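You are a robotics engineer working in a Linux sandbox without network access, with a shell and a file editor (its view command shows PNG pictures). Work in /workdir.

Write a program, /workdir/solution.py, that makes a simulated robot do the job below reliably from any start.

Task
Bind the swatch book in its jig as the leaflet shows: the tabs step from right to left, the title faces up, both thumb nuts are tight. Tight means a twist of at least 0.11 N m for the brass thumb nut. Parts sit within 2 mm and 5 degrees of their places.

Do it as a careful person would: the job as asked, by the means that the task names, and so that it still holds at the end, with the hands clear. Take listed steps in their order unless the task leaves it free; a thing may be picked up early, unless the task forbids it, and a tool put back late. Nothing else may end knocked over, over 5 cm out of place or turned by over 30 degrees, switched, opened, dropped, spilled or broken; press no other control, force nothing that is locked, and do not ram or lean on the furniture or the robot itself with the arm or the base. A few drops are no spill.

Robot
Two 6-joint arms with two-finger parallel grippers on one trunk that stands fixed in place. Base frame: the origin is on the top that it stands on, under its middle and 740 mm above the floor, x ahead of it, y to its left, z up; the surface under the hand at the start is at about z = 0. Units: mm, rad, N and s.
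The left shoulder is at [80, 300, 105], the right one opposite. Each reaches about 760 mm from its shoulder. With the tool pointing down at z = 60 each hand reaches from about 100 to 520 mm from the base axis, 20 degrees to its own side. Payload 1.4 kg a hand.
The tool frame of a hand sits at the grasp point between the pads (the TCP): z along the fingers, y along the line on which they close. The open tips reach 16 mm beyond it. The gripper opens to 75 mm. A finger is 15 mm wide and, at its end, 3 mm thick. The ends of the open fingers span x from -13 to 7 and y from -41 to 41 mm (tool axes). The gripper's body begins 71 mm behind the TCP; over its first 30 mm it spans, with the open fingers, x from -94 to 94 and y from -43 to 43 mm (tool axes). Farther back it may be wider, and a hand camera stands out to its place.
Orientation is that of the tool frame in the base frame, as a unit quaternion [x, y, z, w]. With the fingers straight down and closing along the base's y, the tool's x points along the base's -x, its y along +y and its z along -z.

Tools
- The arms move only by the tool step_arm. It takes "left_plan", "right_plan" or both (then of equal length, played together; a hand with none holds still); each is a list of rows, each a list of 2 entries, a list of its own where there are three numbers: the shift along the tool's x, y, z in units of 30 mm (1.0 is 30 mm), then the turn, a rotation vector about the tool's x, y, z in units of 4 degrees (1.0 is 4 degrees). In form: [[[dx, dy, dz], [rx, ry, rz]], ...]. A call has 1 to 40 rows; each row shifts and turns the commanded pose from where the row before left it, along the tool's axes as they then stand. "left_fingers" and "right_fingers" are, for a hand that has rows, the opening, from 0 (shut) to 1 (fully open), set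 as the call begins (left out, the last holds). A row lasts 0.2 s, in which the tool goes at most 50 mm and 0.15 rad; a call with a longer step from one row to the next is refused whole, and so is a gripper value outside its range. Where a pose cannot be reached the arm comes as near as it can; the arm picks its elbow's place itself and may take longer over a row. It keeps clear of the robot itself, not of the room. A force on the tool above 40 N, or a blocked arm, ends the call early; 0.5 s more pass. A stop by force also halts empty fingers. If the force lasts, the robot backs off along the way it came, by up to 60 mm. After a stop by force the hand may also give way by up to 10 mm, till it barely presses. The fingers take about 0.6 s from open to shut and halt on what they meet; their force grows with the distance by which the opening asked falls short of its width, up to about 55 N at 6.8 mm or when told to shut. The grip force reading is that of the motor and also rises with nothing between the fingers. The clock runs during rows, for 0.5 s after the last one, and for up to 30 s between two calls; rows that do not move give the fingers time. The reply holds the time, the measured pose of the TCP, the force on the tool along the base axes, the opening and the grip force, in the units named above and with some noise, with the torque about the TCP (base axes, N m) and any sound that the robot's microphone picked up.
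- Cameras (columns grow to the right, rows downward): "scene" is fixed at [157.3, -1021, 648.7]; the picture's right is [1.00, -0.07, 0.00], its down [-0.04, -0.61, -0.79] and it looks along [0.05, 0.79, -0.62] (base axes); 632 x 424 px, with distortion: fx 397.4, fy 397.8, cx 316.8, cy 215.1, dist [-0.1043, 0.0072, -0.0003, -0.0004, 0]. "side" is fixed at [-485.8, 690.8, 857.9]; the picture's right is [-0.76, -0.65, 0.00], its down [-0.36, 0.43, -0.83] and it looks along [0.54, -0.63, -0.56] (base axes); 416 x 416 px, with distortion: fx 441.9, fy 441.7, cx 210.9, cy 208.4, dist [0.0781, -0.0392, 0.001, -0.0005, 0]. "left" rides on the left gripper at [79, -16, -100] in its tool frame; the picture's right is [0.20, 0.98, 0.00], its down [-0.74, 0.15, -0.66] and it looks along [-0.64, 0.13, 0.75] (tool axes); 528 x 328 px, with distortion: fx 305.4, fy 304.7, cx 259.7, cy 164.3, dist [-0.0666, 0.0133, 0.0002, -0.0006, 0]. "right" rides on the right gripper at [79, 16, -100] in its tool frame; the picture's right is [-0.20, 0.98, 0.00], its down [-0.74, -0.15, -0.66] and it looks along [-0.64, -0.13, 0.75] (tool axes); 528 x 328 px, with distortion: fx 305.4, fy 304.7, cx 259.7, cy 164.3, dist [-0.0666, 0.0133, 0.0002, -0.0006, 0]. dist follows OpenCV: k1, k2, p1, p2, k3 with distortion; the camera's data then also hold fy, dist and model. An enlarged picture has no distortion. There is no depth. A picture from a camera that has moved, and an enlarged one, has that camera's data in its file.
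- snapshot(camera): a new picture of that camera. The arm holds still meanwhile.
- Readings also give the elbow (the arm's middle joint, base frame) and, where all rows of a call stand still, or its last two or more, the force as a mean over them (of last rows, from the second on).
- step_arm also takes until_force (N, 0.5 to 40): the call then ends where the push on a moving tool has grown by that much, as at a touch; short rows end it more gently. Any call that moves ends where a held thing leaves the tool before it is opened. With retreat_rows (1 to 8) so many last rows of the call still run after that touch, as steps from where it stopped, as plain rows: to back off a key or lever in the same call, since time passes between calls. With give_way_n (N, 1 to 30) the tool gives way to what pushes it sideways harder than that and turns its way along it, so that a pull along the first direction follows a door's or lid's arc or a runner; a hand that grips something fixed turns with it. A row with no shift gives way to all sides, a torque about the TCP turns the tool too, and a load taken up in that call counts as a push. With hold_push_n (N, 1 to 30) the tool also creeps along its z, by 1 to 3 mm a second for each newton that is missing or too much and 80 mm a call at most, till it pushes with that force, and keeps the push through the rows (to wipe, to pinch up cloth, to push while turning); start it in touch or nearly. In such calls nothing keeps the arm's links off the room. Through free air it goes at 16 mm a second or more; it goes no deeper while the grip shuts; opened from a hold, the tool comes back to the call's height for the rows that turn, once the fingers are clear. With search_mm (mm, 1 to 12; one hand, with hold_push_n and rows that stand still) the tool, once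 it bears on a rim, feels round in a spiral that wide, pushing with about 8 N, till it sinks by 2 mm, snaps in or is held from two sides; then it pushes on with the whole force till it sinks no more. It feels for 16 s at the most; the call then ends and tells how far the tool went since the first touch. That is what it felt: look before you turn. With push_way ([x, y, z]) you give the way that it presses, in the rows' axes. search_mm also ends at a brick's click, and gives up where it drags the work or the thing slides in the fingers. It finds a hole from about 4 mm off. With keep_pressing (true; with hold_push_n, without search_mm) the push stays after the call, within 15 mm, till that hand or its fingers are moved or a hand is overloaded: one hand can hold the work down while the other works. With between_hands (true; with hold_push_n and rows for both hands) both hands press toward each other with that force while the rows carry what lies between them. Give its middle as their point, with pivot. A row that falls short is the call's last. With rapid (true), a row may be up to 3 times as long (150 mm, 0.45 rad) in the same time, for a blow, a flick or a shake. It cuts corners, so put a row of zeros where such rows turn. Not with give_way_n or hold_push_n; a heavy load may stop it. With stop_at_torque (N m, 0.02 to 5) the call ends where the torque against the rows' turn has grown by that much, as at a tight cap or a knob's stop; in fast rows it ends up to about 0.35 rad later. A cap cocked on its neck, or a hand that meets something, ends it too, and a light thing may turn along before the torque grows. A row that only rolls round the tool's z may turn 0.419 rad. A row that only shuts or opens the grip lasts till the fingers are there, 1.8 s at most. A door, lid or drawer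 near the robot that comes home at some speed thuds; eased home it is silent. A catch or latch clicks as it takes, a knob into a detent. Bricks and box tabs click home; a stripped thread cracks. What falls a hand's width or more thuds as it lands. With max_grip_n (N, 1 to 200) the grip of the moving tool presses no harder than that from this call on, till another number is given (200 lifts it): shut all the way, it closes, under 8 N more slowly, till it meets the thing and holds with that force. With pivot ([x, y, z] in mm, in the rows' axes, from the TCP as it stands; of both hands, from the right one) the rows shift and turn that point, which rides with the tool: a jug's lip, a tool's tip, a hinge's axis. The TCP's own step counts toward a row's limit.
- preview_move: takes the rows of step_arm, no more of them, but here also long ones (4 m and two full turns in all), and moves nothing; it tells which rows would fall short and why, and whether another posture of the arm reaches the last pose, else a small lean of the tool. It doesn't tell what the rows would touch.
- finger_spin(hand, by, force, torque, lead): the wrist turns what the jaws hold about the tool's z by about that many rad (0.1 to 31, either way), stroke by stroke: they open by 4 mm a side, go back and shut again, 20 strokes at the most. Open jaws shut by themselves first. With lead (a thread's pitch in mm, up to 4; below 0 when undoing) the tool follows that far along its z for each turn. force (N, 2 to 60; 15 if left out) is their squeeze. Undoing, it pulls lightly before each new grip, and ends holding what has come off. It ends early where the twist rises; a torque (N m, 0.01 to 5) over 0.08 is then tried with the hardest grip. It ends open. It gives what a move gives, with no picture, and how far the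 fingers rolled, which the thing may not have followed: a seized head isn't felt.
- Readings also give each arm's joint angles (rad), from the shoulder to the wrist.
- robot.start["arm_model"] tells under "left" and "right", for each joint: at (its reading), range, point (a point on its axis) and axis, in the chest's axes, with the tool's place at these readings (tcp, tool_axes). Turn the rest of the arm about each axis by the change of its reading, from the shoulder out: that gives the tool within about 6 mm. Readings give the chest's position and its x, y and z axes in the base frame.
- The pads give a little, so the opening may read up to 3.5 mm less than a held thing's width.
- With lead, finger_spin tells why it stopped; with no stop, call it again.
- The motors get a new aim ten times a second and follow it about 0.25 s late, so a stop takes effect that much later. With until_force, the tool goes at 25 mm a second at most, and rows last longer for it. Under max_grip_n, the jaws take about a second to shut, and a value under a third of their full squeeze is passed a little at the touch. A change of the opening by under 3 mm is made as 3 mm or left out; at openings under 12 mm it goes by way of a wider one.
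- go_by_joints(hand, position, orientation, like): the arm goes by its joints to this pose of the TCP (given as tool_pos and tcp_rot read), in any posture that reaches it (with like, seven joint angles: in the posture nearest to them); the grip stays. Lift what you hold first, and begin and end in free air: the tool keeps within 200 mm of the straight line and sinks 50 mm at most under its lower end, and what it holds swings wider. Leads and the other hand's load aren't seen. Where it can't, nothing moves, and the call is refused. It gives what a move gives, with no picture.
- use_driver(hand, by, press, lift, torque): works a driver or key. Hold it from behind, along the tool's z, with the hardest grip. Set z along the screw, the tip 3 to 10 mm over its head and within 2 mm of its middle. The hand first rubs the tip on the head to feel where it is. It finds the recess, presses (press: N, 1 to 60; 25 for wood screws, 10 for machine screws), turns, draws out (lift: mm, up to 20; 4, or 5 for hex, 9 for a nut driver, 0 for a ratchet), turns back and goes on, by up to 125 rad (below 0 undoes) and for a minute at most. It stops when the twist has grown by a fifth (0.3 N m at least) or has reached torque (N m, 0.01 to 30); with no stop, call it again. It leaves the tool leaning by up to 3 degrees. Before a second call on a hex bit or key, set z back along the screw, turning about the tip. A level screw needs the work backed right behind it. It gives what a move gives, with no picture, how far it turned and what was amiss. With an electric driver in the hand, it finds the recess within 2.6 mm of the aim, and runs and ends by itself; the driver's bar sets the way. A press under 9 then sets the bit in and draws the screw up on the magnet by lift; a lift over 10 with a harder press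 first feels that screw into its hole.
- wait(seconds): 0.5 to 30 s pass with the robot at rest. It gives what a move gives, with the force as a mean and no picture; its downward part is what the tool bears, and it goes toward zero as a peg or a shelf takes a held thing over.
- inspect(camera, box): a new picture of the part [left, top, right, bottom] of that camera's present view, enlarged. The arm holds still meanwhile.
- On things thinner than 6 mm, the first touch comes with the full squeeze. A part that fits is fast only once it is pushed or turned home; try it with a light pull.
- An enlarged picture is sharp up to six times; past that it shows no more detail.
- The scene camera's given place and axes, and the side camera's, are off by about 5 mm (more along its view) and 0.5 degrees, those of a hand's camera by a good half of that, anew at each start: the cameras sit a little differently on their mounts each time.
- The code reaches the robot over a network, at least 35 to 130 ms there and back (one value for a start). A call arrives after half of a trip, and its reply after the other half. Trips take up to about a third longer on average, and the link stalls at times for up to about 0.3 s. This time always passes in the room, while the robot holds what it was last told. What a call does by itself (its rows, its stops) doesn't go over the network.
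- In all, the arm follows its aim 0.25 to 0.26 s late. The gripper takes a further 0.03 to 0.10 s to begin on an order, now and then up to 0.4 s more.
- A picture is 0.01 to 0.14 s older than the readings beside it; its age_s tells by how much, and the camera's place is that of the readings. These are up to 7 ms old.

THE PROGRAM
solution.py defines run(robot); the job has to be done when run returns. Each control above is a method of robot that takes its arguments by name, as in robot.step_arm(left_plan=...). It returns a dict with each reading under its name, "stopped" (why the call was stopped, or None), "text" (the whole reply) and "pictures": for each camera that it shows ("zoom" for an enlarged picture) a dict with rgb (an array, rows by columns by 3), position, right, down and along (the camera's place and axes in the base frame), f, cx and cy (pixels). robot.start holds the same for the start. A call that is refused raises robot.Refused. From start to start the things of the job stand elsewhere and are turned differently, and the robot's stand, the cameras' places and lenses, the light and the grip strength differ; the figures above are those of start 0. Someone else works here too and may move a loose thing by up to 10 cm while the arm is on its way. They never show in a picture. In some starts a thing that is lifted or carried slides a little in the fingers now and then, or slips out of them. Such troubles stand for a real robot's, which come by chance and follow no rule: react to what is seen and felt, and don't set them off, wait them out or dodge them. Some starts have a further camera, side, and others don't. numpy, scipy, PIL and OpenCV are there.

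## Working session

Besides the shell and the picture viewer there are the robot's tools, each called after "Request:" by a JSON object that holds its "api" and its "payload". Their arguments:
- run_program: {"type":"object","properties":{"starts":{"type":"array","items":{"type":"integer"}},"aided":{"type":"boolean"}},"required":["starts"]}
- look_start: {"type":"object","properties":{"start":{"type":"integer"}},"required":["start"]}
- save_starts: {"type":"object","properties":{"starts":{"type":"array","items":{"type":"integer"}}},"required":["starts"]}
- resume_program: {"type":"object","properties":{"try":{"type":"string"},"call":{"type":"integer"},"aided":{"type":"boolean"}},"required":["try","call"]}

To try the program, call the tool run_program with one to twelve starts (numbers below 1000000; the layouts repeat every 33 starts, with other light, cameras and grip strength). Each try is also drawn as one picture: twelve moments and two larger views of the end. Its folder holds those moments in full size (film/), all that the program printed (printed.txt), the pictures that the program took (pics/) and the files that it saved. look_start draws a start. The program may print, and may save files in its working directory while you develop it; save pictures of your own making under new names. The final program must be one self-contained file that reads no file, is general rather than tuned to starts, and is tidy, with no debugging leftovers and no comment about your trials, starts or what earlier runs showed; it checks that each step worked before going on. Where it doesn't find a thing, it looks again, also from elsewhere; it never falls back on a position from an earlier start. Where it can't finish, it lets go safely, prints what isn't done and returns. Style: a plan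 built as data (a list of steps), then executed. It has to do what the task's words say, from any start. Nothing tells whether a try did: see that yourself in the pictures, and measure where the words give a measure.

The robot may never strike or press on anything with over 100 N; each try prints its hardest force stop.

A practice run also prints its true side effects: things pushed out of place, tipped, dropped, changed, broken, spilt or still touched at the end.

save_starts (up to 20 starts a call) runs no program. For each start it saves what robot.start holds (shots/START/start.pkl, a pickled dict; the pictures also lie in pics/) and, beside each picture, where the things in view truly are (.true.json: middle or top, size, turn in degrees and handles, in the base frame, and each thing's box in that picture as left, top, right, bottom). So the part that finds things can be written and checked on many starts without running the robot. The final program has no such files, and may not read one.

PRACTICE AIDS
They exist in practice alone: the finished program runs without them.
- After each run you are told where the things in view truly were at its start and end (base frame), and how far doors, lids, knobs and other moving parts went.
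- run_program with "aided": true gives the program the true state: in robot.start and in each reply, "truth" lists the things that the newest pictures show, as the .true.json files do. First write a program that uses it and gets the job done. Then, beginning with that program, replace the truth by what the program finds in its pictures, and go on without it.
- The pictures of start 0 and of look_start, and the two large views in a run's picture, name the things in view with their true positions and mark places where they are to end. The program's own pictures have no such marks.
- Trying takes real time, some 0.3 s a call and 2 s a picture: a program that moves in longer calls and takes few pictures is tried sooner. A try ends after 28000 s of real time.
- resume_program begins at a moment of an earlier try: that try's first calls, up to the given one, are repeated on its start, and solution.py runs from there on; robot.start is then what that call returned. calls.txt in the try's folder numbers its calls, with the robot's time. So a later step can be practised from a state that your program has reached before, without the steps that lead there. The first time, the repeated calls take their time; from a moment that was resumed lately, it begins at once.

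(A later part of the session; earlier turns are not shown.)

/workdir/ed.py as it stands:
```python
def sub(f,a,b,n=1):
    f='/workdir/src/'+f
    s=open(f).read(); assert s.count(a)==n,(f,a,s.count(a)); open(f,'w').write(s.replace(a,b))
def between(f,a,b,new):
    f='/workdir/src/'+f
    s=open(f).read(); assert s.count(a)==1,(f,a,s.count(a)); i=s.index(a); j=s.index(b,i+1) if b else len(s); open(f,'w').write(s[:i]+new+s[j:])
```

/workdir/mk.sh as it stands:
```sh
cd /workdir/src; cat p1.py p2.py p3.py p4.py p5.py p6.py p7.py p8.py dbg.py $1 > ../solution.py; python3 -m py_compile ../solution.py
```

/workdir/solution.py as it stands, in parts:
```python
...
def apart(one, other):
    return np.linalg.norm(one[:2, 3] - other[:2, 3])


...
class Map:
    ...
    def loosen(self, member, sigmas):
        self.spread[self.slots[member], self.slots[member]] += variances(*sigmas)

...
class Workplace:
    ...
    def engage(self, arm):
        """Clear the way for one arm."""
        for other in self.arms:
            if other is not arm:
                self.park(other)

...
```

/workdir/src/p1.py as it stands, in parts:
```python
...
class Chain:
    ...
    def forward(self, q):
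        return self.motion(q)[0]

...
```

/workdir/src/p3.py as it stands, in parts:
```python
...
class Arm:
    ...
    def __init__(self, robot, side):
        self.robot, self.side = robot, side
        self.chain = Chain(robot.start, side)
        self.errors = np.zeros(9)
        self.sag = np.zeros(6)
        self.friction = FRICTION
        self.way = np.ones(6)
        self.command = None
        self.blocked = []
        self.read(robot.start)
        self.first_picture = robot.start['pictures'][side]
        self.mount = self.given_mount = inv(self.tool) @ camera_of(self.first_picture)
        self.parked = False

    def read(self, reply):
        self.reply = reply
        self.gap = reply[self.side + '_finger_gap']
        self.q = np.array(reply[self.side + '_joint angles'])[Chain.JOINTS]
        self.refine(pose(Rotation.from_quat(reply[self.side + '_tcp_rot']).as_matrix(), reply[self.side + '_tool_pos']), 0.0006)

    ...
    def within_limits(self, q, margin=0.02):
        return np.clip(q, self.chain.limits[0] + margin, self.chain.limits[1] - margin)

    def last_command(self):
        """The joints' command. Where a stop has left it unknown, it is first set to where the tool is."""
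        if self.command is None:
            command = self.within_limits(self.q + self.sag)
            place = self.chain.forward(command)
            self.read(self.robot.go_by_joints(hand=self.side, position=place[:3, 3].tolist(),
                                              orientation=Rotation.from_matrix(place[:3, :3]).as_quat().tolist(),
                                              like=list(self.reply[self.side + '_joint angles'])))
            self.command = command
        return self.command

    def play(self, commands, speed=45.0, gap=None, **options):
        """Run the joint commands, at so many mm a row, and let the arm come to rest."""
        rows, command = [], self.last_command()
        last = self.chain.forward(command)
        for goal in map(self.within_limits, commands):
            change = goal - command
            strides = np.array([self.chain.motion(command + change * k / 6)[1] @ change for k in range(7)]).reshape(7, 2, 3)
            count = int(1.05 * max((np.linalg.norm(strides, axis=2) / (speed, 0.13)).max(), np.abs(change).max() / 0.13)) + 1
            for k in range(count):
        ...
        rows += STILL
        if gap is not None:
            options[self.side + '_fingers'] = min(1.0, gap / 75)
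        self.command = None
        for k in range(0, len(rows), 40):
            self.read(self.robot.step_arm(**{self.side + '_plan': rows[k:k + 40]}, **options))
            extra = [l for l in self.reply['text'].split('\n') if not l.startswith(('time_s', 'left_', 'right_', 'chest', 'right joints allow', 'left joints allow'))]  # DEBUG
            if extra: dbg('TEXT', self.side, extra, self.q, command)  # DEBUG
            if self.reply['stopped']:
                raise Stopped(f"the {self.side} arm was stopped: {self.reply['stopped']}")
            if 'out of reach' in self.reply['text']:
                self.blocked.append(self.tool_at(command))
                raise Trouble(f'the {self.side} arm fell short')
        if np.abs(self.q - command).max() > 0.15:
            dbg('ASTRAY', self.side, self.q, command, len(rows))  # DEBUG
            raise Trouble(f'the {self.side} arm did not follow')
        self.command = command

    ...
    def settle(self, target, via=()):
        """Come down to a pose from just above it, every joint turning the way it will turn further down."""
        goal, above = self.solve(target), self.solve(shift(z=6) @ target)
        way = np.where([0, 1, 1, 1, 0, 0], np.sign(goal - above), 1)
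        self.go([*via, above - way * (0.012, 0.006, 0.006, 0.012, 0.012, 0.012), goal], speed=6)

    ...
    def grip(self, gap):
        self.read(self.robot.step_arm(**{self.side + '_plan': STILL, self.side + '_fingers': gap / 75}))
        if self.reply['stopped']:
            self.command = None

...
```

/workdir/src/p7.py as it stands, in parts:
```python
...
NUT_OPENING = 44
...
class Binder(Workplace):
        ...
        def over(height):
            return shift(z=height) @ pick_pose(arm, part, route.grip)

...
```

```bash
cd /workdir; cat src/p7*.py
```

```text
# ---------------------------------------------------------------- handling the parts

THREAD_LENGTH = 4.5
HOVER = {'board': 3, 'washer': 5, 'nut': 8}
NUT_OPENING = 44
GRIP_HEIGHT = 4.0
PRESS = 5.0
TWIST = 0.16
MOST_TURNING = 75


class Binder(Workplace):
    """Brings the parts to the jig. While a part is in the hand, grip is the tool's pose in the part's frame."""

    def __init__(self, robot, parts):
        super().__init__(robot, parts)
        self.arm = self.part = self.grip = None

    def look_at(self, part, place):
        return self.arm.zoom(place[:3, 3], 62) if part.round else self.arm.look()

    def find(self, part, route):
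        """Go over a part with open fingers and see where exactly it lies."""
        arm = self.arm = route.arm
        self.engage(arm)
        self.map.loosen(part, (2, 2, 3, 0.001, 0.001, 0.01))
        hover = max(45, POST_TOP + 35 - part.place[2, 3]) if self.jig.covers(part.place[:3, 3], 20) else 45
        arm.travel(shift(z=hover) @ pick_pose(arm, part, route.grip), gap=part.size[1] + 18)
        view = arm.zoom(part.place[:3, 3], 90) if part.round else arm.look()
        if not self.track(view, part, 24, 0.75):
            part.lose(part.place)
            self.sight_part(arm.look(), part)
            raise Trouble(f'the {part.name} is not where it was')

    def pick(self, part, route):
        def over(height):
            return shift(z=height) @ pick_pose(arm, part, route.grip)

        arm = self.arm
        for _ in range(3):
            arm.settle(over(10))
            if not self.track(self.look_at(part, part.place), part, 16, 0.7):
                raise Trouble(f'the {part.name} is not clear to see')
            if apart(arm.tool, over(10)) < 1.5:
                break
        on_table = part.place[2, 3] < 3
        depth = -3.5 if part.kind == 'nut' else 2.5 if on_table else 1.8 if part.kind == 'board' else -1.0
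        arm.sink(over(-depth), give=3)
        dbg('  down', (inv(over(0)) @ arm.tool)[:3, 3], arm.reply[arm.side + '_ft_force'], part.place[:3, 3])  # DEBUG
        grip = route.grip @ shift(*(inv(over(0)) @ arm.tool)[:3, 3] * (1, 0, 1))
        arm.grip(0)
        dbg('  gap', arm.gap)  # DEBUG
        if abs(arm.gap - part.size[1] + 1.3) > 2.4:
            arm.grip(part.size[1] + 18)
            raise Trouble(f'the fingers missed the {part.name}')
        self.part, self.grip = part, grip
        arm.rise(25)

    @property
    def held(self):
        """The pose in the room of the part in the hand."""
        return self.arm.tool @ inv(self.grip)

    def check_hold(self):
        """See how the part sits in the fingers. Gives the view, with the part masked."""
        arm, part = self.arm, self.part
        if arm.gap < part.size[1] - 5:
            raise Trouble(f'the {part.name} has left the fingers')
        view = self.look_at(part, self.held)
        expected, doubt = inv(self.grip @ arm.mount), variances(2, 0.5, 1.5, 0.02, 0.06, 0.02)
        fit = fit_outline(view, expected, part.outline, (1.5, 0.7, 0.5), doubt)
        if fit.share < 0.8:
            rolls = {0.0, round(self.grip[2, 1] * np.sign(self.grip[1, 1]), 1)}
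            starts = [expected @ nudge([x, 0, z, roll, tilt, 0])
                      for x in (-6, -3, 0, 3, 6) for z in (-2, 0, 2) for roll in rolls for tilt in (-0.15, 0, 0.15)]
            fit = max((fit_outline(view, expected, part.outline, (3, 1.5, 0.7), 9 * doubt, start) for start in starts),
                      key=merit)
        dbg('  hold', fit.change * D6, '%.2f' % fit.share, fit.count, arm.gap)  # DEBUG
        if fit.share < 0.85 or np.abs(fit.change[:3]).max() > 2: pic('hold', view, [(fit.place, part.outline, G_)])  # DEBUG
        if fit.share < 0.65:
            raise Trouble(f'the {part.name} does not show in the fingers')
        self.grip = inv(arm.mount @ fit.place)
        return self.without_part(view)

    def without_part(self, view):
        view.hide([carry(inv(self.grip @ self.arm.mount), solid) for solid in self.part.solids()], 0.8)
        return view

    def let_go(self):
        """Open the fingers and lift them off the part, which stays where it is."""
        arm, part = self.arm, self.part
        self.map.put(part, self.held, (3, 3, 3, 0.04, 0.04, 0.04))
        arm.grip(part.size[1] + 10)
        self.part = None
        arm.rise(30)

    def set_down(self, spot):
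        arm, part = self.arm, self.part
        target = stance(arm, part, spot) @ self.grip
        arm.travel(shift(z=18) @ target)
        arm.sink(shift(z=-12) @ target)
        dbg('  set', (inv(target) @ arm.tool)[:3, 3], arm.reply[arm.side + '_ft_force'])  # DEBUG
        self.let_go()
        self.map.put(part, levelled(part.place, spot[2, 3]), (4, 4, 0.3, 0.003, 0.003, 0.04))

    def seat_pose(self, place, height):
        """The tool's pose that holds the part over a place, with its underside at that height."""
        return stance(self.arm, self.part, levelled(place, height)) @ self.grip

    def misalignment(self, seat):  # DEBUG
        holes = np.zeros((1, 3)) if self.part.round else HOLES  # DEBUG
        return (carry(self.held, holes) - carry(self.posts.place @ seat, holes))[:, :2]  # DEBUG
    def miss(self, seat):
        """How far, at the most, a hole of the part in the hand is from the axis of its post."""
        holes = np.zeros((1, 3)) if self.part.round else HOLES
        return np.linalg.norm((carry(self.held, holes) - carry(self.posts.place @ seat, holes))[:, :2], axis=1).max()

    @property
    def depth(self):
        """How far the underside of the part in the hand is below the posts' ends."""
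        return POST_TOP - self.held[2, 3]

    def see_top(self, reach):
        """See how the part sits in the fingers, and take the hand's bearings from the top of the stack."""
        view = self.check_hold()
        return self.track(self.without_part(self.arm.look()) if self.part.round else view, self.top, reach, 0.7)

    def see_post(self, post, seat):
        """Take the hand's bearings from an enlarged picture of a post and the stack around it."""
        arm = self.arm
        view = self.without_part(arm.zoom(carry(self.posts.place, (*post[:2], (post[2] + seat[2, 3]) / 2)), 80))
        self.track(view, self.top, 3, 0.7)
        if self.track(view, self.posts, 3, 0.75):
            return True
        self.map.loosen(arm, [0] * 6 + [3, 3, 0])
        return self.track(view, self.posts, 12, 0.88)

    def lookout(self, book, seat, height, points, margin):
        """The handiest pose of the tool, that high over the posts, that shows points of the book so many mm clear of the hand."""
        arm = self.arm
        view = self.without_part(arm.masked(arm.first_picture))
        view.hidden[:20] = 255
        room = cv2.distanceTransform(np.pad(view.hidden == 0, 1).astype(np.uint8), cv2.DIST_L2, 5)[1:-1, 1:-1]
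        steps = np.array([(x, y) for x in range(-48, 49, 8) for y in range(-100, 101, 4)])
        tools = self.seat_pose(book @ seat, POST_TOP + height) + np.zeros((len(steps), 4, 4))
        tools[:, :2, 3] += steps @ book[:2, :2].T
        cameras = tools @ arm.mount
        seen = (carry(book, points) - cameras[:, None, :3, 3]) @ cameras[:, :3, :3]
        clear = view.sample(view.project(seen), room) * seen[..., 2] / view.focal[0]
        costs = effort(arm, tools) + np.linalg.norm(steps, axis=1) / 15 + 25 * np.maximum(0, 1 - clear / margin).mean(1)
        dbg('  lookout', steps[costs.argmin()], clear[costs.argmin()], costs.min())  # DEBUG
        if np.isinf(costs.min()):
            raise Trouble(f'the {arm.side} arm cannot hold the {self.part.name} over the posts')
        return tools[costs.argmin()]

    def approach(self, seat):
        """Bring the part to the book and find its posts from well above; with a board, once more from close beside them.

        Gives the line of sight from the posts to the camera.
        """
        arm = self.arm
        posts = [post for post in POSTS if abs(post[0] - seat[0, 3]) < self.part.size[0] / 2]
        whole = [(x, y, z) for x, y, top in posts for z in (top, seat[2, 3])]
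        if self.part.round:
            whole += [(1.5 * seat[0, 3], y, seat[2, 3]) for y in (-8, 20)]
        arm.travel(self.lookout(self.jig.place, seat, 26, whole, 16), height=100)
        self.map.tie(self.top, self.jig, (1, 1, 0.1, 0.002, 0.002, 0.012))
        if not self.see_top(16):
            self.map.loosen(arm, [0.008] * 6 + [3, 3, 3])
            if not self.see_top(24):
                raise Trouble('the book is not clear to see')
        self.map.tie(self.posts, self.top, (0.6, 0.6, 0.1, 0.001, 0.001, 0.012))
        if not self.part.round:
            arm.settle(self.lookout(self.posts.place, seat, 22, whole, 12))
            self.see_top(7)
        self.map.loosen(arm, [0] * 6 + [1, 1, 1])
        if not any([self.see_post(post, seat) for post in posts]):
            self.map.loosen(arm, [0.008] * 6 + [3, 3, 3])
            raise Trouble('the posts are not clear to see')
        near = max(posts, key=lambda post: post[0] * self.grip[0, 0])
        if not self.part.round:
            target = self.lookout(self.posts.place, seat, 5, [near], 7)
            arm.settle(target, via=[arm.overhead(target, arm.tool[2, 3])])
            self.track(self.without_part(arm.zoom(carry(self.posts.place, near), 62)), self.posts, 3, 0.75)
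        return (arm.tool @ arm.mount)[:3, 3] - carry(self.posts.place, near)

    def align(self, seat):
        """Hold the part a little over the posts, in line with them."""
        for allowed in np.geomspace(0.6, 1.6, 16):
            self.arm.settle(self.seat_pose(self.posts.place @ seat, POST_TOP + HOVER[self.part.kind]))
            dbg('  settle', self.misalignment(seat).ravel(), self.held[2, 3], self.arm.friction * 100)  # DEBUG
            if self.miss(seat) < allowed + 0.2:
                self.see_over_posts()
                dbg('  seen', self.misalignment(seat).ravel(), self.held[2, 3])  # DEBUG
                if self.miss(seat) < allowed:
                    return
        raise Trouble(f'the {self.part.name} does not come in line with the posts')

    def see_over_posts(self):
        """See where the part is while it is over its posts. A board hides the book then, so only its hold is seen."""
        if self.part.round:
            self.see_top(7)
        else:
            self.check_hold()

    def locate(self, part):
        """Make sure that the jig and a part are on the map."""
        if part.place is None and part.missed_at is not None:
            self.search(part)
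        if part.place is None or self.jig.place is None:
            self.survey()
        if part.place is None or self.jig.place is None:
            raise Trouble(f'the {part.name if part.place is None else "jig"} is not to be seen')
        if part.kind == 'washer' and self.rests:
            part.slat = yaw_of(min(self.rests, key=lambda rest: apart(rest.place, part.place)).place) + np.pi / 2

    def is_on_posts(self, part, seat):
        miss = inv(self.jig.place @ seat) @ part.place
        return apart(miss, np.eye(4)) < 6 and miss[2, 3] < 8 and lean_of(miss) < 6 * DEG and (part.round or abs(yaw_of(miss)) < 5 * DEG)

    def bring(self, part, seat):
        """Get a part into a hand that can take it to its seat, by way of the table where that is needed.

        The hand stays empty if the part turns out to be on the posts already.
        """
        for _ in range(5):
            self.locate(part)
            present = self.part and Hold(self.arm, self.grip, 0.0)
            route = plan_route(self.arms, part, self.jig.place @ seat, *self.free_spots(part), present)
            dbg('route', part.name, offset(part.place) * D6, route.arm.side, gripstr(route.grip), None if route.spot is None else offset(route.spot)[[0, 1, 5]] * D6[[0, 1, 5]], 't', route.arm.reply['time_s'])  # DEBUG
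            if not present:
                self.find(part, route)
                if self.is_on_posts(part, seat):
                    return
                self.pick(part, route)
            if route.spot is None:
                return
            self.check_hold()
            self.set_down(route.spot)
        raise Trouble(f'the {part.name} cannot be brought to the jig')

    def has_entered(self, seat, lean):
        """Whether the posts are in the holes of the part in the hand. A nut that is close enough centres itself."""
        self.see_over_posts()
        dbg('  on posts', self.misalignment(seat).ravel(), self.held[2, 3], lean_of(self.held) / DEG, self.arm.reply[self.arm.side + '_ft_force'])  # DEBUG
        if self.part.kind == 'nut':
            return self.miss(seat) < (2.3 if self.depth > 1.2 else 1.6)
        return self.depth > 3 and lean_of(self.held) < lean

    def has_caught(self):
        """Whether the hand holds a nut that would take the book along if it were lifted; a short, light pull tells."""
        arm, before = self.arm, self.arm.q
        if not (self.part.kind == 'nut' and abs(self.depth) < 5 and self.jig.covers(self.held[:3, 3])):
            return False
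        depth = self.depth
        arm.rise(7, speed=4)
        lift = depth - self.depth
        self.map.loosen(arm, [0.006] * 6 + [2, 2, 3])
        self.see_top(7)
        dbg('  pulled', depth, lift, self.depth, arm.reply[arm.side + '_ft_force'])  # DEBUG
        caught = depth - self.depth < max(lift / 2, 2)
        if caught:
            arm.go([before], speed=4, free=False)
        return caught

    def set_on_posts(self, seat):
        """Get the part in the hand over the posts' ends.

        The height at which the ends hold a board up tells by how much the camera misjudged their distance.
        """
        arm, sight = self.arm, None
        for count, bias in enumerate((0, 0, 0, 1.3, -1.3)):
            if sight is None:
                sight = self.approach(seat)
            aim = seat @ shift(x=0 if self.part.round else bias)
            self.align(aim)
            arm.sink(self.seat_pose(self.posts.place @ aim, POST_TOP - 7))
            if self.has_entered(seat, (3 + count) * DEG) or self.has_caught():
                return
            misjudged = carry(self.held, HOLES)[:, 2].max() - POST_TOP
            if count == 0 and not self.part.round and 1 < abs(misjudged) < 7:
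                arm.errors[6:] -= misjudged * sight / sight[2]
                dbg('  misjudged', misjudged, sight)  # DEBUG
            else:
                sight = None
            arm.rise(14, speed=6)
        raise Trouble(f'the {self.part.name} does not go on the posts')

    def check_seated(self, part, seat):
        """Make sure that a part which the fingers have left lies on its seat."""
        part.loose = False
        for reach in (7, 16):
            self.map.put(part, self.jig.place @ seat, (1.5, 1.5, 1, 0.01, 0.01, 0.015))
            if self.track(self.look_at(part, part.place), part, reach, 0.75 if part.round else 0.6):
                dbg('  seated', offset(inv(self.jig.place @ seat) @ part.place) * D6)  # DEBUG
                return
            self.arm.rise(20)
            self.map.loosen(self.arm, [0.004] * 6 + [2, 2, 2])
        part.lose(part.place)
        raise Trouble(f'the {part.name} does not show on the posts')

    def thread(self, part, seat):
        """Bring a board or a washer down over the posts and leave it on the stack."""
        self.bring(part, seat)
        if self.part:
            self.set_on_posts(seat)
            tips = min(0, carry(self.grip, [(6, 0, FINGER_END), (-7, 0, FINGER_END)])[:, 2].min())
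            height = seat[2, 3] - tips + 2
            self.arm.sink(shift(z=height - self.held[2, 3]) @ self.arm.tool, give=8)
            dbg('  rel', self.misalignment(seat).ravel(), self.held[2, 3] - height, self.arm.reply[self.arm.side + '_ft_force'])  # DEBUG
            if self.held[2, 3] > height + 7:
                raise Trouble(f'the {part.name} sticks on the posts')
            self.let_go()
        self.check_seated(part, seat)
        if part.kind == 'board':
            self.top.outline = stacked(part.outline, seat)

    def find_nut(self, nut):
        """Place a nut on its post as the hand sees it now, which varies a little with the wrist's turn."""
        for step in (2.5, 5):
            view = self.arm.zoom(nut.place[:3, 3], 62)
            expected, doubt = inv(view.camera) @ nut.place, variances(3, 3, 0.5, 0.02, 0.02, 0.01)
            fit = max((fit_outline(view, expected, nut.outline, (step, 1.5, 0.8), doubt, expected @ start) for start in around(step)),
                      key=merit)
            dbg('  nut', fit.change * D6, '%.2f' % fit.share, fit.count); pic('nut', view, [(fit.place, nut.outline, G_)])  # DEBUG
            if fit.share > 0.7:
                nut.place = levelled(view.camera @ fit.place)
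                return
        raise Trouble(f'the {nut.name} does not show on its post')

    def start_thread(self, nut, seat):
        """Set a nut on the start of its post's thread."""
        self.bring(nut, seat)
        if self.part:
            self.set_on_posts(seat)
            self.let_go()
        self.check_seated(nut, shift(z=THREAD_LENGTH) @ seat)

    def orbit(self, nut, first, last, step=0.12, drift=(0, 0), height=GRIP_HEIGHT):
        """Joint readings that swing the fingers about a nut from one angle to another, while its axis seems to drift by so much."""
        return self.arm.solve(np.array([shift(*np.multiply(share, drift)) @ astride(self.arm, nut, height, first + share * (last - first))
                                        for share in np.linspace(0, 1, int(abs(last - first) / step) + 2)[1:]]))

    def wind_back(self, nut, sweep):
        """Swing the open fingers back to the start of a stroke, and leave every joint taut the way it will turn."""
        arm = self.arm
        for allowed in (1.8, 1.8, 2, 2.5, 3):
            path = self.orbit(nut, -yaw_of(inv(stance(arm, nut, nut.place)) @ arm.tool), sweep.first)
            way = np.where(self.orbit(nut, sweep.first, sweep.last)[-1] < path[-1] - 0.002, -1, 1)
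            arm.go([*path[:-1], *[path[-1] - 0.012 * way] * 2, path[-1]], speed=8)
            self.find_nut(nut)
            miss = (arm.tool - astride(arm, nut, GRIP_HEIGHT, sweep.first))[:3, 3]
            dbg('  line', miss, 'z', nut.place[2, 3], 'at', nut.place[:2, 3], 'tilt', arm.tool[:2, 2] / DEG, 'sag', arm.sag * 100, 'fr', arm.friction * 100)  # DEBUG
            if np.linalg.norm(miss * (1, 1, 0.6)) < allowed:
                return
        raise Trouble(f'the fingers do not come in line with the {nut.name}')

    def rehearse(self, nut, sweep):
        """Make a stroke with open fingers, and tell how far the nut seems to drift on the way."""
        self.wind_back(nut, sweep)
        near = nut.place
        self.arm.follow(self.orbit(nut, sweep.first, sweep.last))
        self.find_nut(nut)
        far, nut.place = nut.place, near
        dbg('  drift', (far - near)[:3, 3], (self.arm.tool - astride(self.arm, nut, GRIP_HEIGHT, sweep.last))[:3, 3])  # DEBUG
        return (far - near)[:2, 3]

    def stroke(self, nut, sweep, drift, gently):
        """Grip a nut and turn it, pressing down a little, till the stroke ends or the twist rises; tell if it rose."""
        arm = self.arm
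        arm.grip(0)
        try:
            if abs(arm.gap - nut.size[1] + 1.3) > 2.4:
                raise Trouble(f'the fingers missed the {nut.name}')
            arm.follow(self.orbit(nut, sweep.first, sweep.last, 0.04 if gently else 0.12, drift, GRIP_HEIGHT - PRESS), stop_at_torque=TWIST)
        except Stopped:
            if arm.gap < nut.size[1] - 5:
                raise
            return True
        finally:
            dbg('  stroke', gently, (arm.tool - astride(arm, nut, GRIP_HEIGHT, 0))[:3, 3] - np.r_[drift, 0], 'q6', arm.q[5], 'tilt', arm.tool[:2, 2] / DEG, None if arm.command is None else (arm.command - arm.q) * 100, arm.reply[arm.side + '_ft_force'], arm.reply[arm.side + '_wrist_torque'], 't', arm.reply['time_s'])  # DEBUG
            arm.grip(NUT_OPENING)
        return False

    def tighten(self, nut, sweep):
        """Run a nut down stroke by stroke, till it resists, and resists a second, gentle try as well."""
        drift, resisted = self.rehearse(nut, sweep), False
        for _ in range(int(MOST_TURNING / (sweep.last - sweep.first))):
            self.wind_back(nut, sweep)
            before, resisted = resisted, self.stroke(nut, sweep, drift, gently=resisted)
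            if before and resisted:
                return
        raise Trouble(f'the {nut.name} does not come tight')

    def check_nut(self, nut, seat, sweep):
        """From above, make sure that the book lies in the jig and a nut is on its post."""
        arm = self.arm = sweep.arm
        self.engage(arm)
        arm.travel(astride(arm, nut, 30, np.clip(0, sweep.first, sweep.last)), gap=NUT_OPENING)
        self.map.loosen(arm, [0.004] * 6 + [2, 2, 2])
        if not self.track(arm.look(), self.top, 16, 0.6):
            raise Trouble('the book does not show in its jig')
        self.check_seated(nut, levelled(seat, nut.place[2, 3]))

    def screw(self, nut, seat):
        """Screw a nut on its post and tighten it."""
        if nut.loose:
            self.start_thread(nut, seat)
        sweep = plan_sweep(self.arms, nut)
        self.check_nut(nut, seat, sweep)
        dbg('sweep', sweep.arm.side, *sweep[1:]); checkpoint(self, 'set')  # DEBUG
        self.tighten(nut, sweep)
        self.check_nut(nut, seat, sweep)
        dbg('  nut height', nut.place[2, 3])  # DEBUG
        if nut.place[2, 3] > seat[2, 3] + 0.65 * THREAD_LENGTH:
            raise Trouble(f'the {nut.name} sticks above its washer')

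    def recover(self):
        """After trouble, take note of a part that has left the hand, lift the hand clear and swing it away from the mast."""
        arm, part = self.arm, self.part
        if part and arm.gap < part.size[1] - 5:
            part.lose(self.held)
            self.part = None
        if self.part and self.has_caught():
            self.let_go()
        if arm and not arm.parked:
            try:
                arm.rise(max(0, POST_TOP + 45 - arm.tool[2, 3]), speed=8)
            finally:
                arm.go([arm.overhead(arm.tool, POST_TOP + 45) * (0.85, 1, 1, 1, 1, 1)], free=False)

    def put_back(self):
        """Lay the part in the hand on the handiest free spot of the table, or a board where it came from."""
        part = self.part
        spots, costs = self.free_spots(part)
        if not part.round and lean_of(part.place) < DEG and part.place[2, 3] < SLAT_TOP + 2:
            spots, costs = np.r_[spots, [part.place]], np.r_[costs, 3]
        costs = costs + effort(self.arm, stance(self.arm, part, spots) @ self.grip)
        if not np.isfinite(costs).any():
            raise Trouble(f'there is no room for the {part.name}')
        self.set_down(spots[costs.argmin()])

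    def calibrate(self):
        """Find where each hand's camera truly sits; where the fingertips don't stand out, try again elsewhere."""
        for arm in self.arms:
            found = arm.find_mount(View(arm.first_picture, arm))
            for posture in LOOKOUTS[arm.side][1:]:
                if not found:
                    self.engage(arm)
                    self.raise_arm(arm, posture, gap=60)
                    found = arm.find_mount(View(self.robot.snapshot(camera=arm.side)['pictures'][arm.side], arm))
            dbg('mount', found, offset(inv(arm.given_mount) @ arm.mount) * D6)  # DEBUG
```

```bash
cd /workdir; cat src/p8*.py src/dbg.py src/e23.py; cat thr.py; cat ed.py
```

```text
# ---------------------------------------------------------------- the plan

Step = namedtuple('Step', 'part action seat')
ATTEMPTS = 10
COLOURS = ['black', 'purple', 'blue', 'teal', 'green', 'yellow', 'orange', 'red', 'white']


def make_plan():
    """The leaflet's steps: each part, what is done with it, and its seat in the jig's frame."""
    tabs = [(4 - k) * TAB_PITCH for k in range(len(COLOURS))]
    boards = [Thing(f'{colour} board', 'board', BOARD, board_outline(tab), tab) for colour, tab in zip(COLOURS, tabs)]
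    boards.append(Thing('front cover', 'board', BOARD, board_outline(None)))
    top = layer(len(boards))[2, 3]
    plan = [Step(board, Binder.thread, layer(k)) for k, board in enumerate(boards)]
    for kind, size, outline, action, z in (('washer', WASHER, washer_outline, Binder.thread, top),
                                           ('nut', NUT, nut_outline, Binder.screw, top + WASHER[2])):
        plan += [Step(Thing(f'{which} {kind}', kind, size, outline), action, shift(*post[:2], z))
                 for which, post in zip(('first', 'second'), POSTS)]
    return plan


def carry_out(binder, step):
    """Do a step, with fresh attempts after trouble; tell if it is done."""
    for attempt in range(ATTEMPTS):
        try:
            if attempt:
                binder.recover()
            if attempt % 2 == 0 and binder.part:
                binder.put_back()
            checkpoint(binder, step.part.name)  # DEBUG
            step.action(binder, step.part, step.seat)
            return True
        except (Trouble, binder.robot.Refused) as trouble:
            print(f'{step.part.name}, attempt {attempt + 1}: {trouble}')
            dbg('TROUBLE', step.part.name, attempt, trouble)  # DEBUG
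            binder.robot.snapshot(camera='scene'); checkpoint(binder, 'trouble')  # DEBUG
    return False


def withdraw(binder):
    """Empty the hand and take both arms clear of the work."""
    actions = [binder.recover, lambda: binder.part and binder.put_back()] + [lambda arm=arm: binder.park(arm) for arm in binder.arms]
    for action in actions:
        try:
            action()
        except (Trouble, binder.robot.Refused) as trouble:
            print(f'While withdrawing: {trouble}')


def run(robot):
    robot = Counted(robot); pickle.dump(robot.start, open('start.pkl', 'wb'))  # DEBUG
    plan = make_plan()
    binder = Binder(robot, [step.part for step in plan])
    binder.calibrate()
    execute(binder, plan)


def execute(binder, plan):
    while plan and carry_out(binder, plan[0]):
        plan.pop(0)
    withdraw(binder)
    print('Not done: ' + ', '.join(step.part.name for step in plan) if plan else 'The book is bound.')

import pickle, time
np.set_printoptions(precision=2,suppress=True,linewidth=200)
D6=np.array([1,1,1,1/DEG,1/DEG,1/DEG])
G_,R_=(0,255,0),(0,0,255)
LOG=open('log.txt','w'); NPIC=[0]
def dbg(*a):
    print(NPIC[0],*[round(float(x),2) if isinstance(x,(float,np.floating)) else x for x in a],file=LOG); LOG.flush()
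def pic(name,view,items,s=1.5,keep=None):
    if keep: pickle.dump(dict(png=cv2.imencode('.png',np.dstack([view.image.astype(np.uint8),view.hidden]))[1],focal=view.focal,centre=view.centre,lens=view.lens,expected=keep[0],fit=tuple(keep[1]),name=name),open('k%03d.pkl'%NPIC[0],'wb'))
    im=cv2.resize(view.image[...,::-1].astype(np.uint8),None,fx=s,fy=s,interpolation=cv2.INTER_CUBIC)
    for place,outline,c in items:
        uv=view.project(carry(place,outline(inv(place)[:3,3])[:,:3]))
        for u in uv[view.shows(uv)]: cv2.circle(im,tuple(np.round(((u+.5)*s-.5)*16).astype(int)),14,c,-1,cv2.LINE_AA,4)
    cv2.imwrite('d%03d_%s.jpg'%(NPIC[0],name.replace(' ','')),im); NPIC[0]+=1
def gripstr(g):
    return 'x%.0f yaw%.0f tilt%.0f roll%.0f'%(carry(g,(0,0,16))[0],yaw_of(g)/DEG,-np.arcsin(g[2,0])/DEG,np.arcsin(g[2,1])/DEG)
class Counted:
    def __init__(s,robot,n=0): s._r=robot; s.n=n; s.start=robot.start; s.Refused=robot.Refused
    def __getattr__(s,k):
        f=getattr(s._r,k)
        def call(**a):
            s.n+=1; return f(**a)
        return call
AF='blocked errors sag friction way command mount parked q gap reply'.split()
def checkpoint(W,tag):
    st=dict(arms=[{k:getattr(a,k) for k in AF} for a in W.arms],things=[(t.place,t.loose,t.missed_at) for t in W.things],spread=W.map.spread,
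            top=W.top.place,post=W.posts.place,rests=[(t.size,t.place) for t in W.rests],w={k:getattr(W,k) for k in 'bare extent surveys grip'.split()},arm=W.arms.index(W.arm) if W.arm else None,part=W.things.index(W.part) if W.part else None,n=W.robot.n,tag=tag)
    for a in st['arms']: a['reply']={k:v for k,v in a['reply'].items() if k!='pictures'}
    pickle.dump(st,open('ck_%d.pkl'%W.robot.n,'wb')); dbg('CK',tag,'call',W.robot.n,'t',max(a.reply['time_s'] for a in W.arms))
def restore(robot,plan,folder,n):
    st=pickle.load(open('/workdir/runs/%s/ck_%d.pkl'%(folder,n),'rb'))
    robot=Counted(robot,n); robot.start=pickle.load(open('/workdir/runs/%s/start.pkl'%folder,'rb')); pickle.dump(robot.start,open('start.pkl','wb'))
    W=Binder(robot,[s.part for s in plan])
    for a,d in zip(W.arms,st['arms']): a.__dict__.update(d)
    for t,p in zip(W.things,st['things']): t.place,t.loose,t.missed_at=(*p,None)[:3]
    W.map.spread=st['spread']; W.__dict__.update(st['w']); W.map.last_seen_from={a:a.q for a in W.arms}
    W.arm=None if st['arm'] is None else W.arms[st['arm']]; W.part=None if st['part'] is None else W.things[st['part']]
    k=sum(not t.loose for t in W.parts[:10]); W.posts.place=st.get('post'); W.top.place=st.get('top')
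    if k: W.top.outline=stacked(W.parts[k-1].outline,layer(k-1))
    W.map.spread=np.pad(W.map.spread,(0,120-len(W.map.spread)))
    for size,place in st.get('rests',[]): W.rests.append(Thing('rest','fixture',size)); W.rests[-1].place=place
    if not W.rests and W.jig.place is not None: W.outline_rests()
    return W
ATTEMPTS = 2
def run(robot):
    def when(c): return max(a['reply']['time_s'] for a in pickle.load(open('/workdir/runs/%s/ck_%s.pkl'%(c[0],c[1]),'rb'))['arms'])
    c=min((l.split() for l in open('/workdir/resume.txt')),key=lambda c:abs(when(c)-robot.start['time_s']))
    plan=make_plan(); W=restore(robot,plan,c[0],int(c[1]))
    k=sum(not t.loose for t in W.parts)
    execute(W,plan[k:k+int(c[2])])
import sys,re,glob
for f in sorted(glob.glob(f'runs/{sys.argv[1]}_start*/log.txt')):
    print(f.split('/')[1]); cur=[];name=''; good=0
    for l in open(f):
        n=l.split()[0]
        if ' route ' in l: m=re.search(r'route (\w+ \w).*\] (\w)\w+ (x\S+ yaw\S+ tilt\S+)',l); name=' '.join(m.groups()); cur=[]
        m=re.search(r'track (jig|posts|top of the stack|\w+ board|front cover) \[(.*?)\] (\S+) (\d+) s(\d+).* (True|False)',l)
        if m and (m[1] in("top of the stack","posts")):
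            c=[float(x) for x in m[2].split()]
            cur.append((n if not cur else '')+f"{m[1][0]}{'' if m[6]=='True' else '!'}{m[3][1:] if m[3][0]=='0' else '1'}"+(f"({(c[0]**2+c[1]**2+c[2]**2)**.5:.0f})" if m[6]=='True' else ''))
        m=re.search(r'on posts \[(.*?)\] (\S+) (\S+)',l)
        if m:
            ok=float(m[2])<(50 if ' n ' in name else 48.5) and float(m[3])<3
            if not ok or len(sys.argv)>2: print('  ',name,' '.join(cur),'=>',re.sub(' +',' ',m[1]),m[2],m[3],'OK' if ok else 'FAIL')
            good+=ok; cur=[]
    print('   good',good)
def sub(f,a,b,n=1):
    f='/workdir/src/'+f
    s=open(f).read(); assert s.count(a)==n,(f,a,s.count(a)); open(f,'w').write(s.replace(a,b))
def between(f,a,b,new):
    f='/workdir/src/'+f
    s=open(f).read(); assert s.count(a)==1,(f,a,s.count(a)); i=s.index(a); j=s.index(b,i+1) if b else len(s); open(f,'w').write(s[:i]+new+s[j:])
```

```bash
cd /workdir; cp -r src src_bak6; cat > fix6.py <<'E'
from ed import *
sub('p7.py',"""            arm.grip(NUT_OPENING)
        return False""","""            arm.grip(NUT_OPENING)
            arm.forget_command()
        return False""")
sub('p3.py',"""    def last_command(self):
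        \"\"\"The joints' command. Where a stop has left it unknown, it is first set to where the tool is.\"\"\"""","""    def forget_command(self):
        \"\"\"Stop trusting the sum of the rows played: a stop cuts it short, and small errors add up in it.\"\"\"
        self.command = None

    def last_command(self):
        \"\"\"The joints' command. Where it is unknown, it is first set to where the tool is.\"\"\"""")
sub('p3.py',"""        self.command = None
        for k in range(0, len(rows), 40):""","""        self.forget_command()
        for k in range(0, len(rows), 40):""")
sub('p3.py',"""        if self.reply['stopped']:
            self.command = None
""","""        if self.reply['stopped']:
            self.forget_command()
""")
sub('p7.py',"""        self.engage(arm)
        self.map.loosen(part, (2, 2, 3, 0.001, 0.001, 0.01))""","""        self.engage(arm)
        arm.forget_command()
        self.map.loosen(part, (2, 2, 3, 0.001, 0.001, 0.01))""")
sub('p7.py',"""        for _ in range(3):
            arm.settle(over(10))""","""        for allowed in (1.5, 1.5, 1.5, 2, 2.5):
            arm.settle(over(10))""")
sub('p7.py',"if apart(arm.tool, over(10)) < 1.5:","if apart(arm.tool, over(10)) < allowed:")
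E
python3 fix6.py && sh mk.sh e0.py && grep -n "forget_command\|command = None" solution.py; df -h /workdir | tail -1; du -sh runs
```

```text
431:        self.command = None
472:    def forget_command(self):
474:        self.command = None
504:        self.forget_command()
593:            self.forget_command()
1195:        arm.forget_command()
1553:            arm.forget_command()
/dev/vda        252G  3.9G   78G   5% /
2.2G	runs
```

```bash
cd /workdir; cat > fix7.py <<'E'
from ed import *
between('p3.py',"    def forget_command(self):","    def play(",'''    def reset_command(self):
        """Set the joints' command to where the tool is: a stop cuts the rows short, and small errors add up in them."""
        command = self.within_limits(self.q + self.sag)
        place = self.chain.forward(command)
        try:
            self.read(self.robot.go_by_joints(hand=self.side, position=place[:3, 3].tolist(),
                                              orientation=Rotation.from_matrix(place[:3, :3]).as_quat().tolist(),
                                              like=list(self.reply[self.side + '_joint angles'])))
        except self.robot.Refused as refusal:
            print(f'The {self.side} arm keeps its command: {refusal}')
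            if self.command is not None:
                return
        self.command = command

    def last_command(self):
        if self.command is None:
            self.reset_command()
        return self.command

''')
sub('p3.py',"self.forget_command()","self.command = None",2)
sub('p7.py',"arm.forget_command()","arm.reset_command()",2)
E
python3 fix7.py && sh mk.sh e0.py; grep -h "attempt" runs/04*/printed.txt | sed 's/.*attempt [0-9]*: //' | cut -c1-90 | sort | uniq -c | sort -rn | head -30
```

```text
     31 the book is not clear to see
     10 the first nut sticks above its washer
      9 the teal board does not go on the posts
      9 the posts are not clear to see
      8 no arm can bring the first nut to the jig
      7 the first nut does not show on the posts
      5 the orange board does not go on the posts
      5 the first nut does not show on its post
      5 the first nut does not come tight on its washer
      2 the teal board sticks on the posts
      2 the second nut is not where it was
      2 the first nut is not where it was
      1 the right arm was stopped: stopped in row 7 (right hand): the held thing left the tool; th
      1 the right arm fell short
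      1 the right arm cannot reach that far
      1 the green board does not go on the posts
      1 the front cover is not to be seen
      1 the fingers missed the orange board
      1 the blue board is not where it was
```

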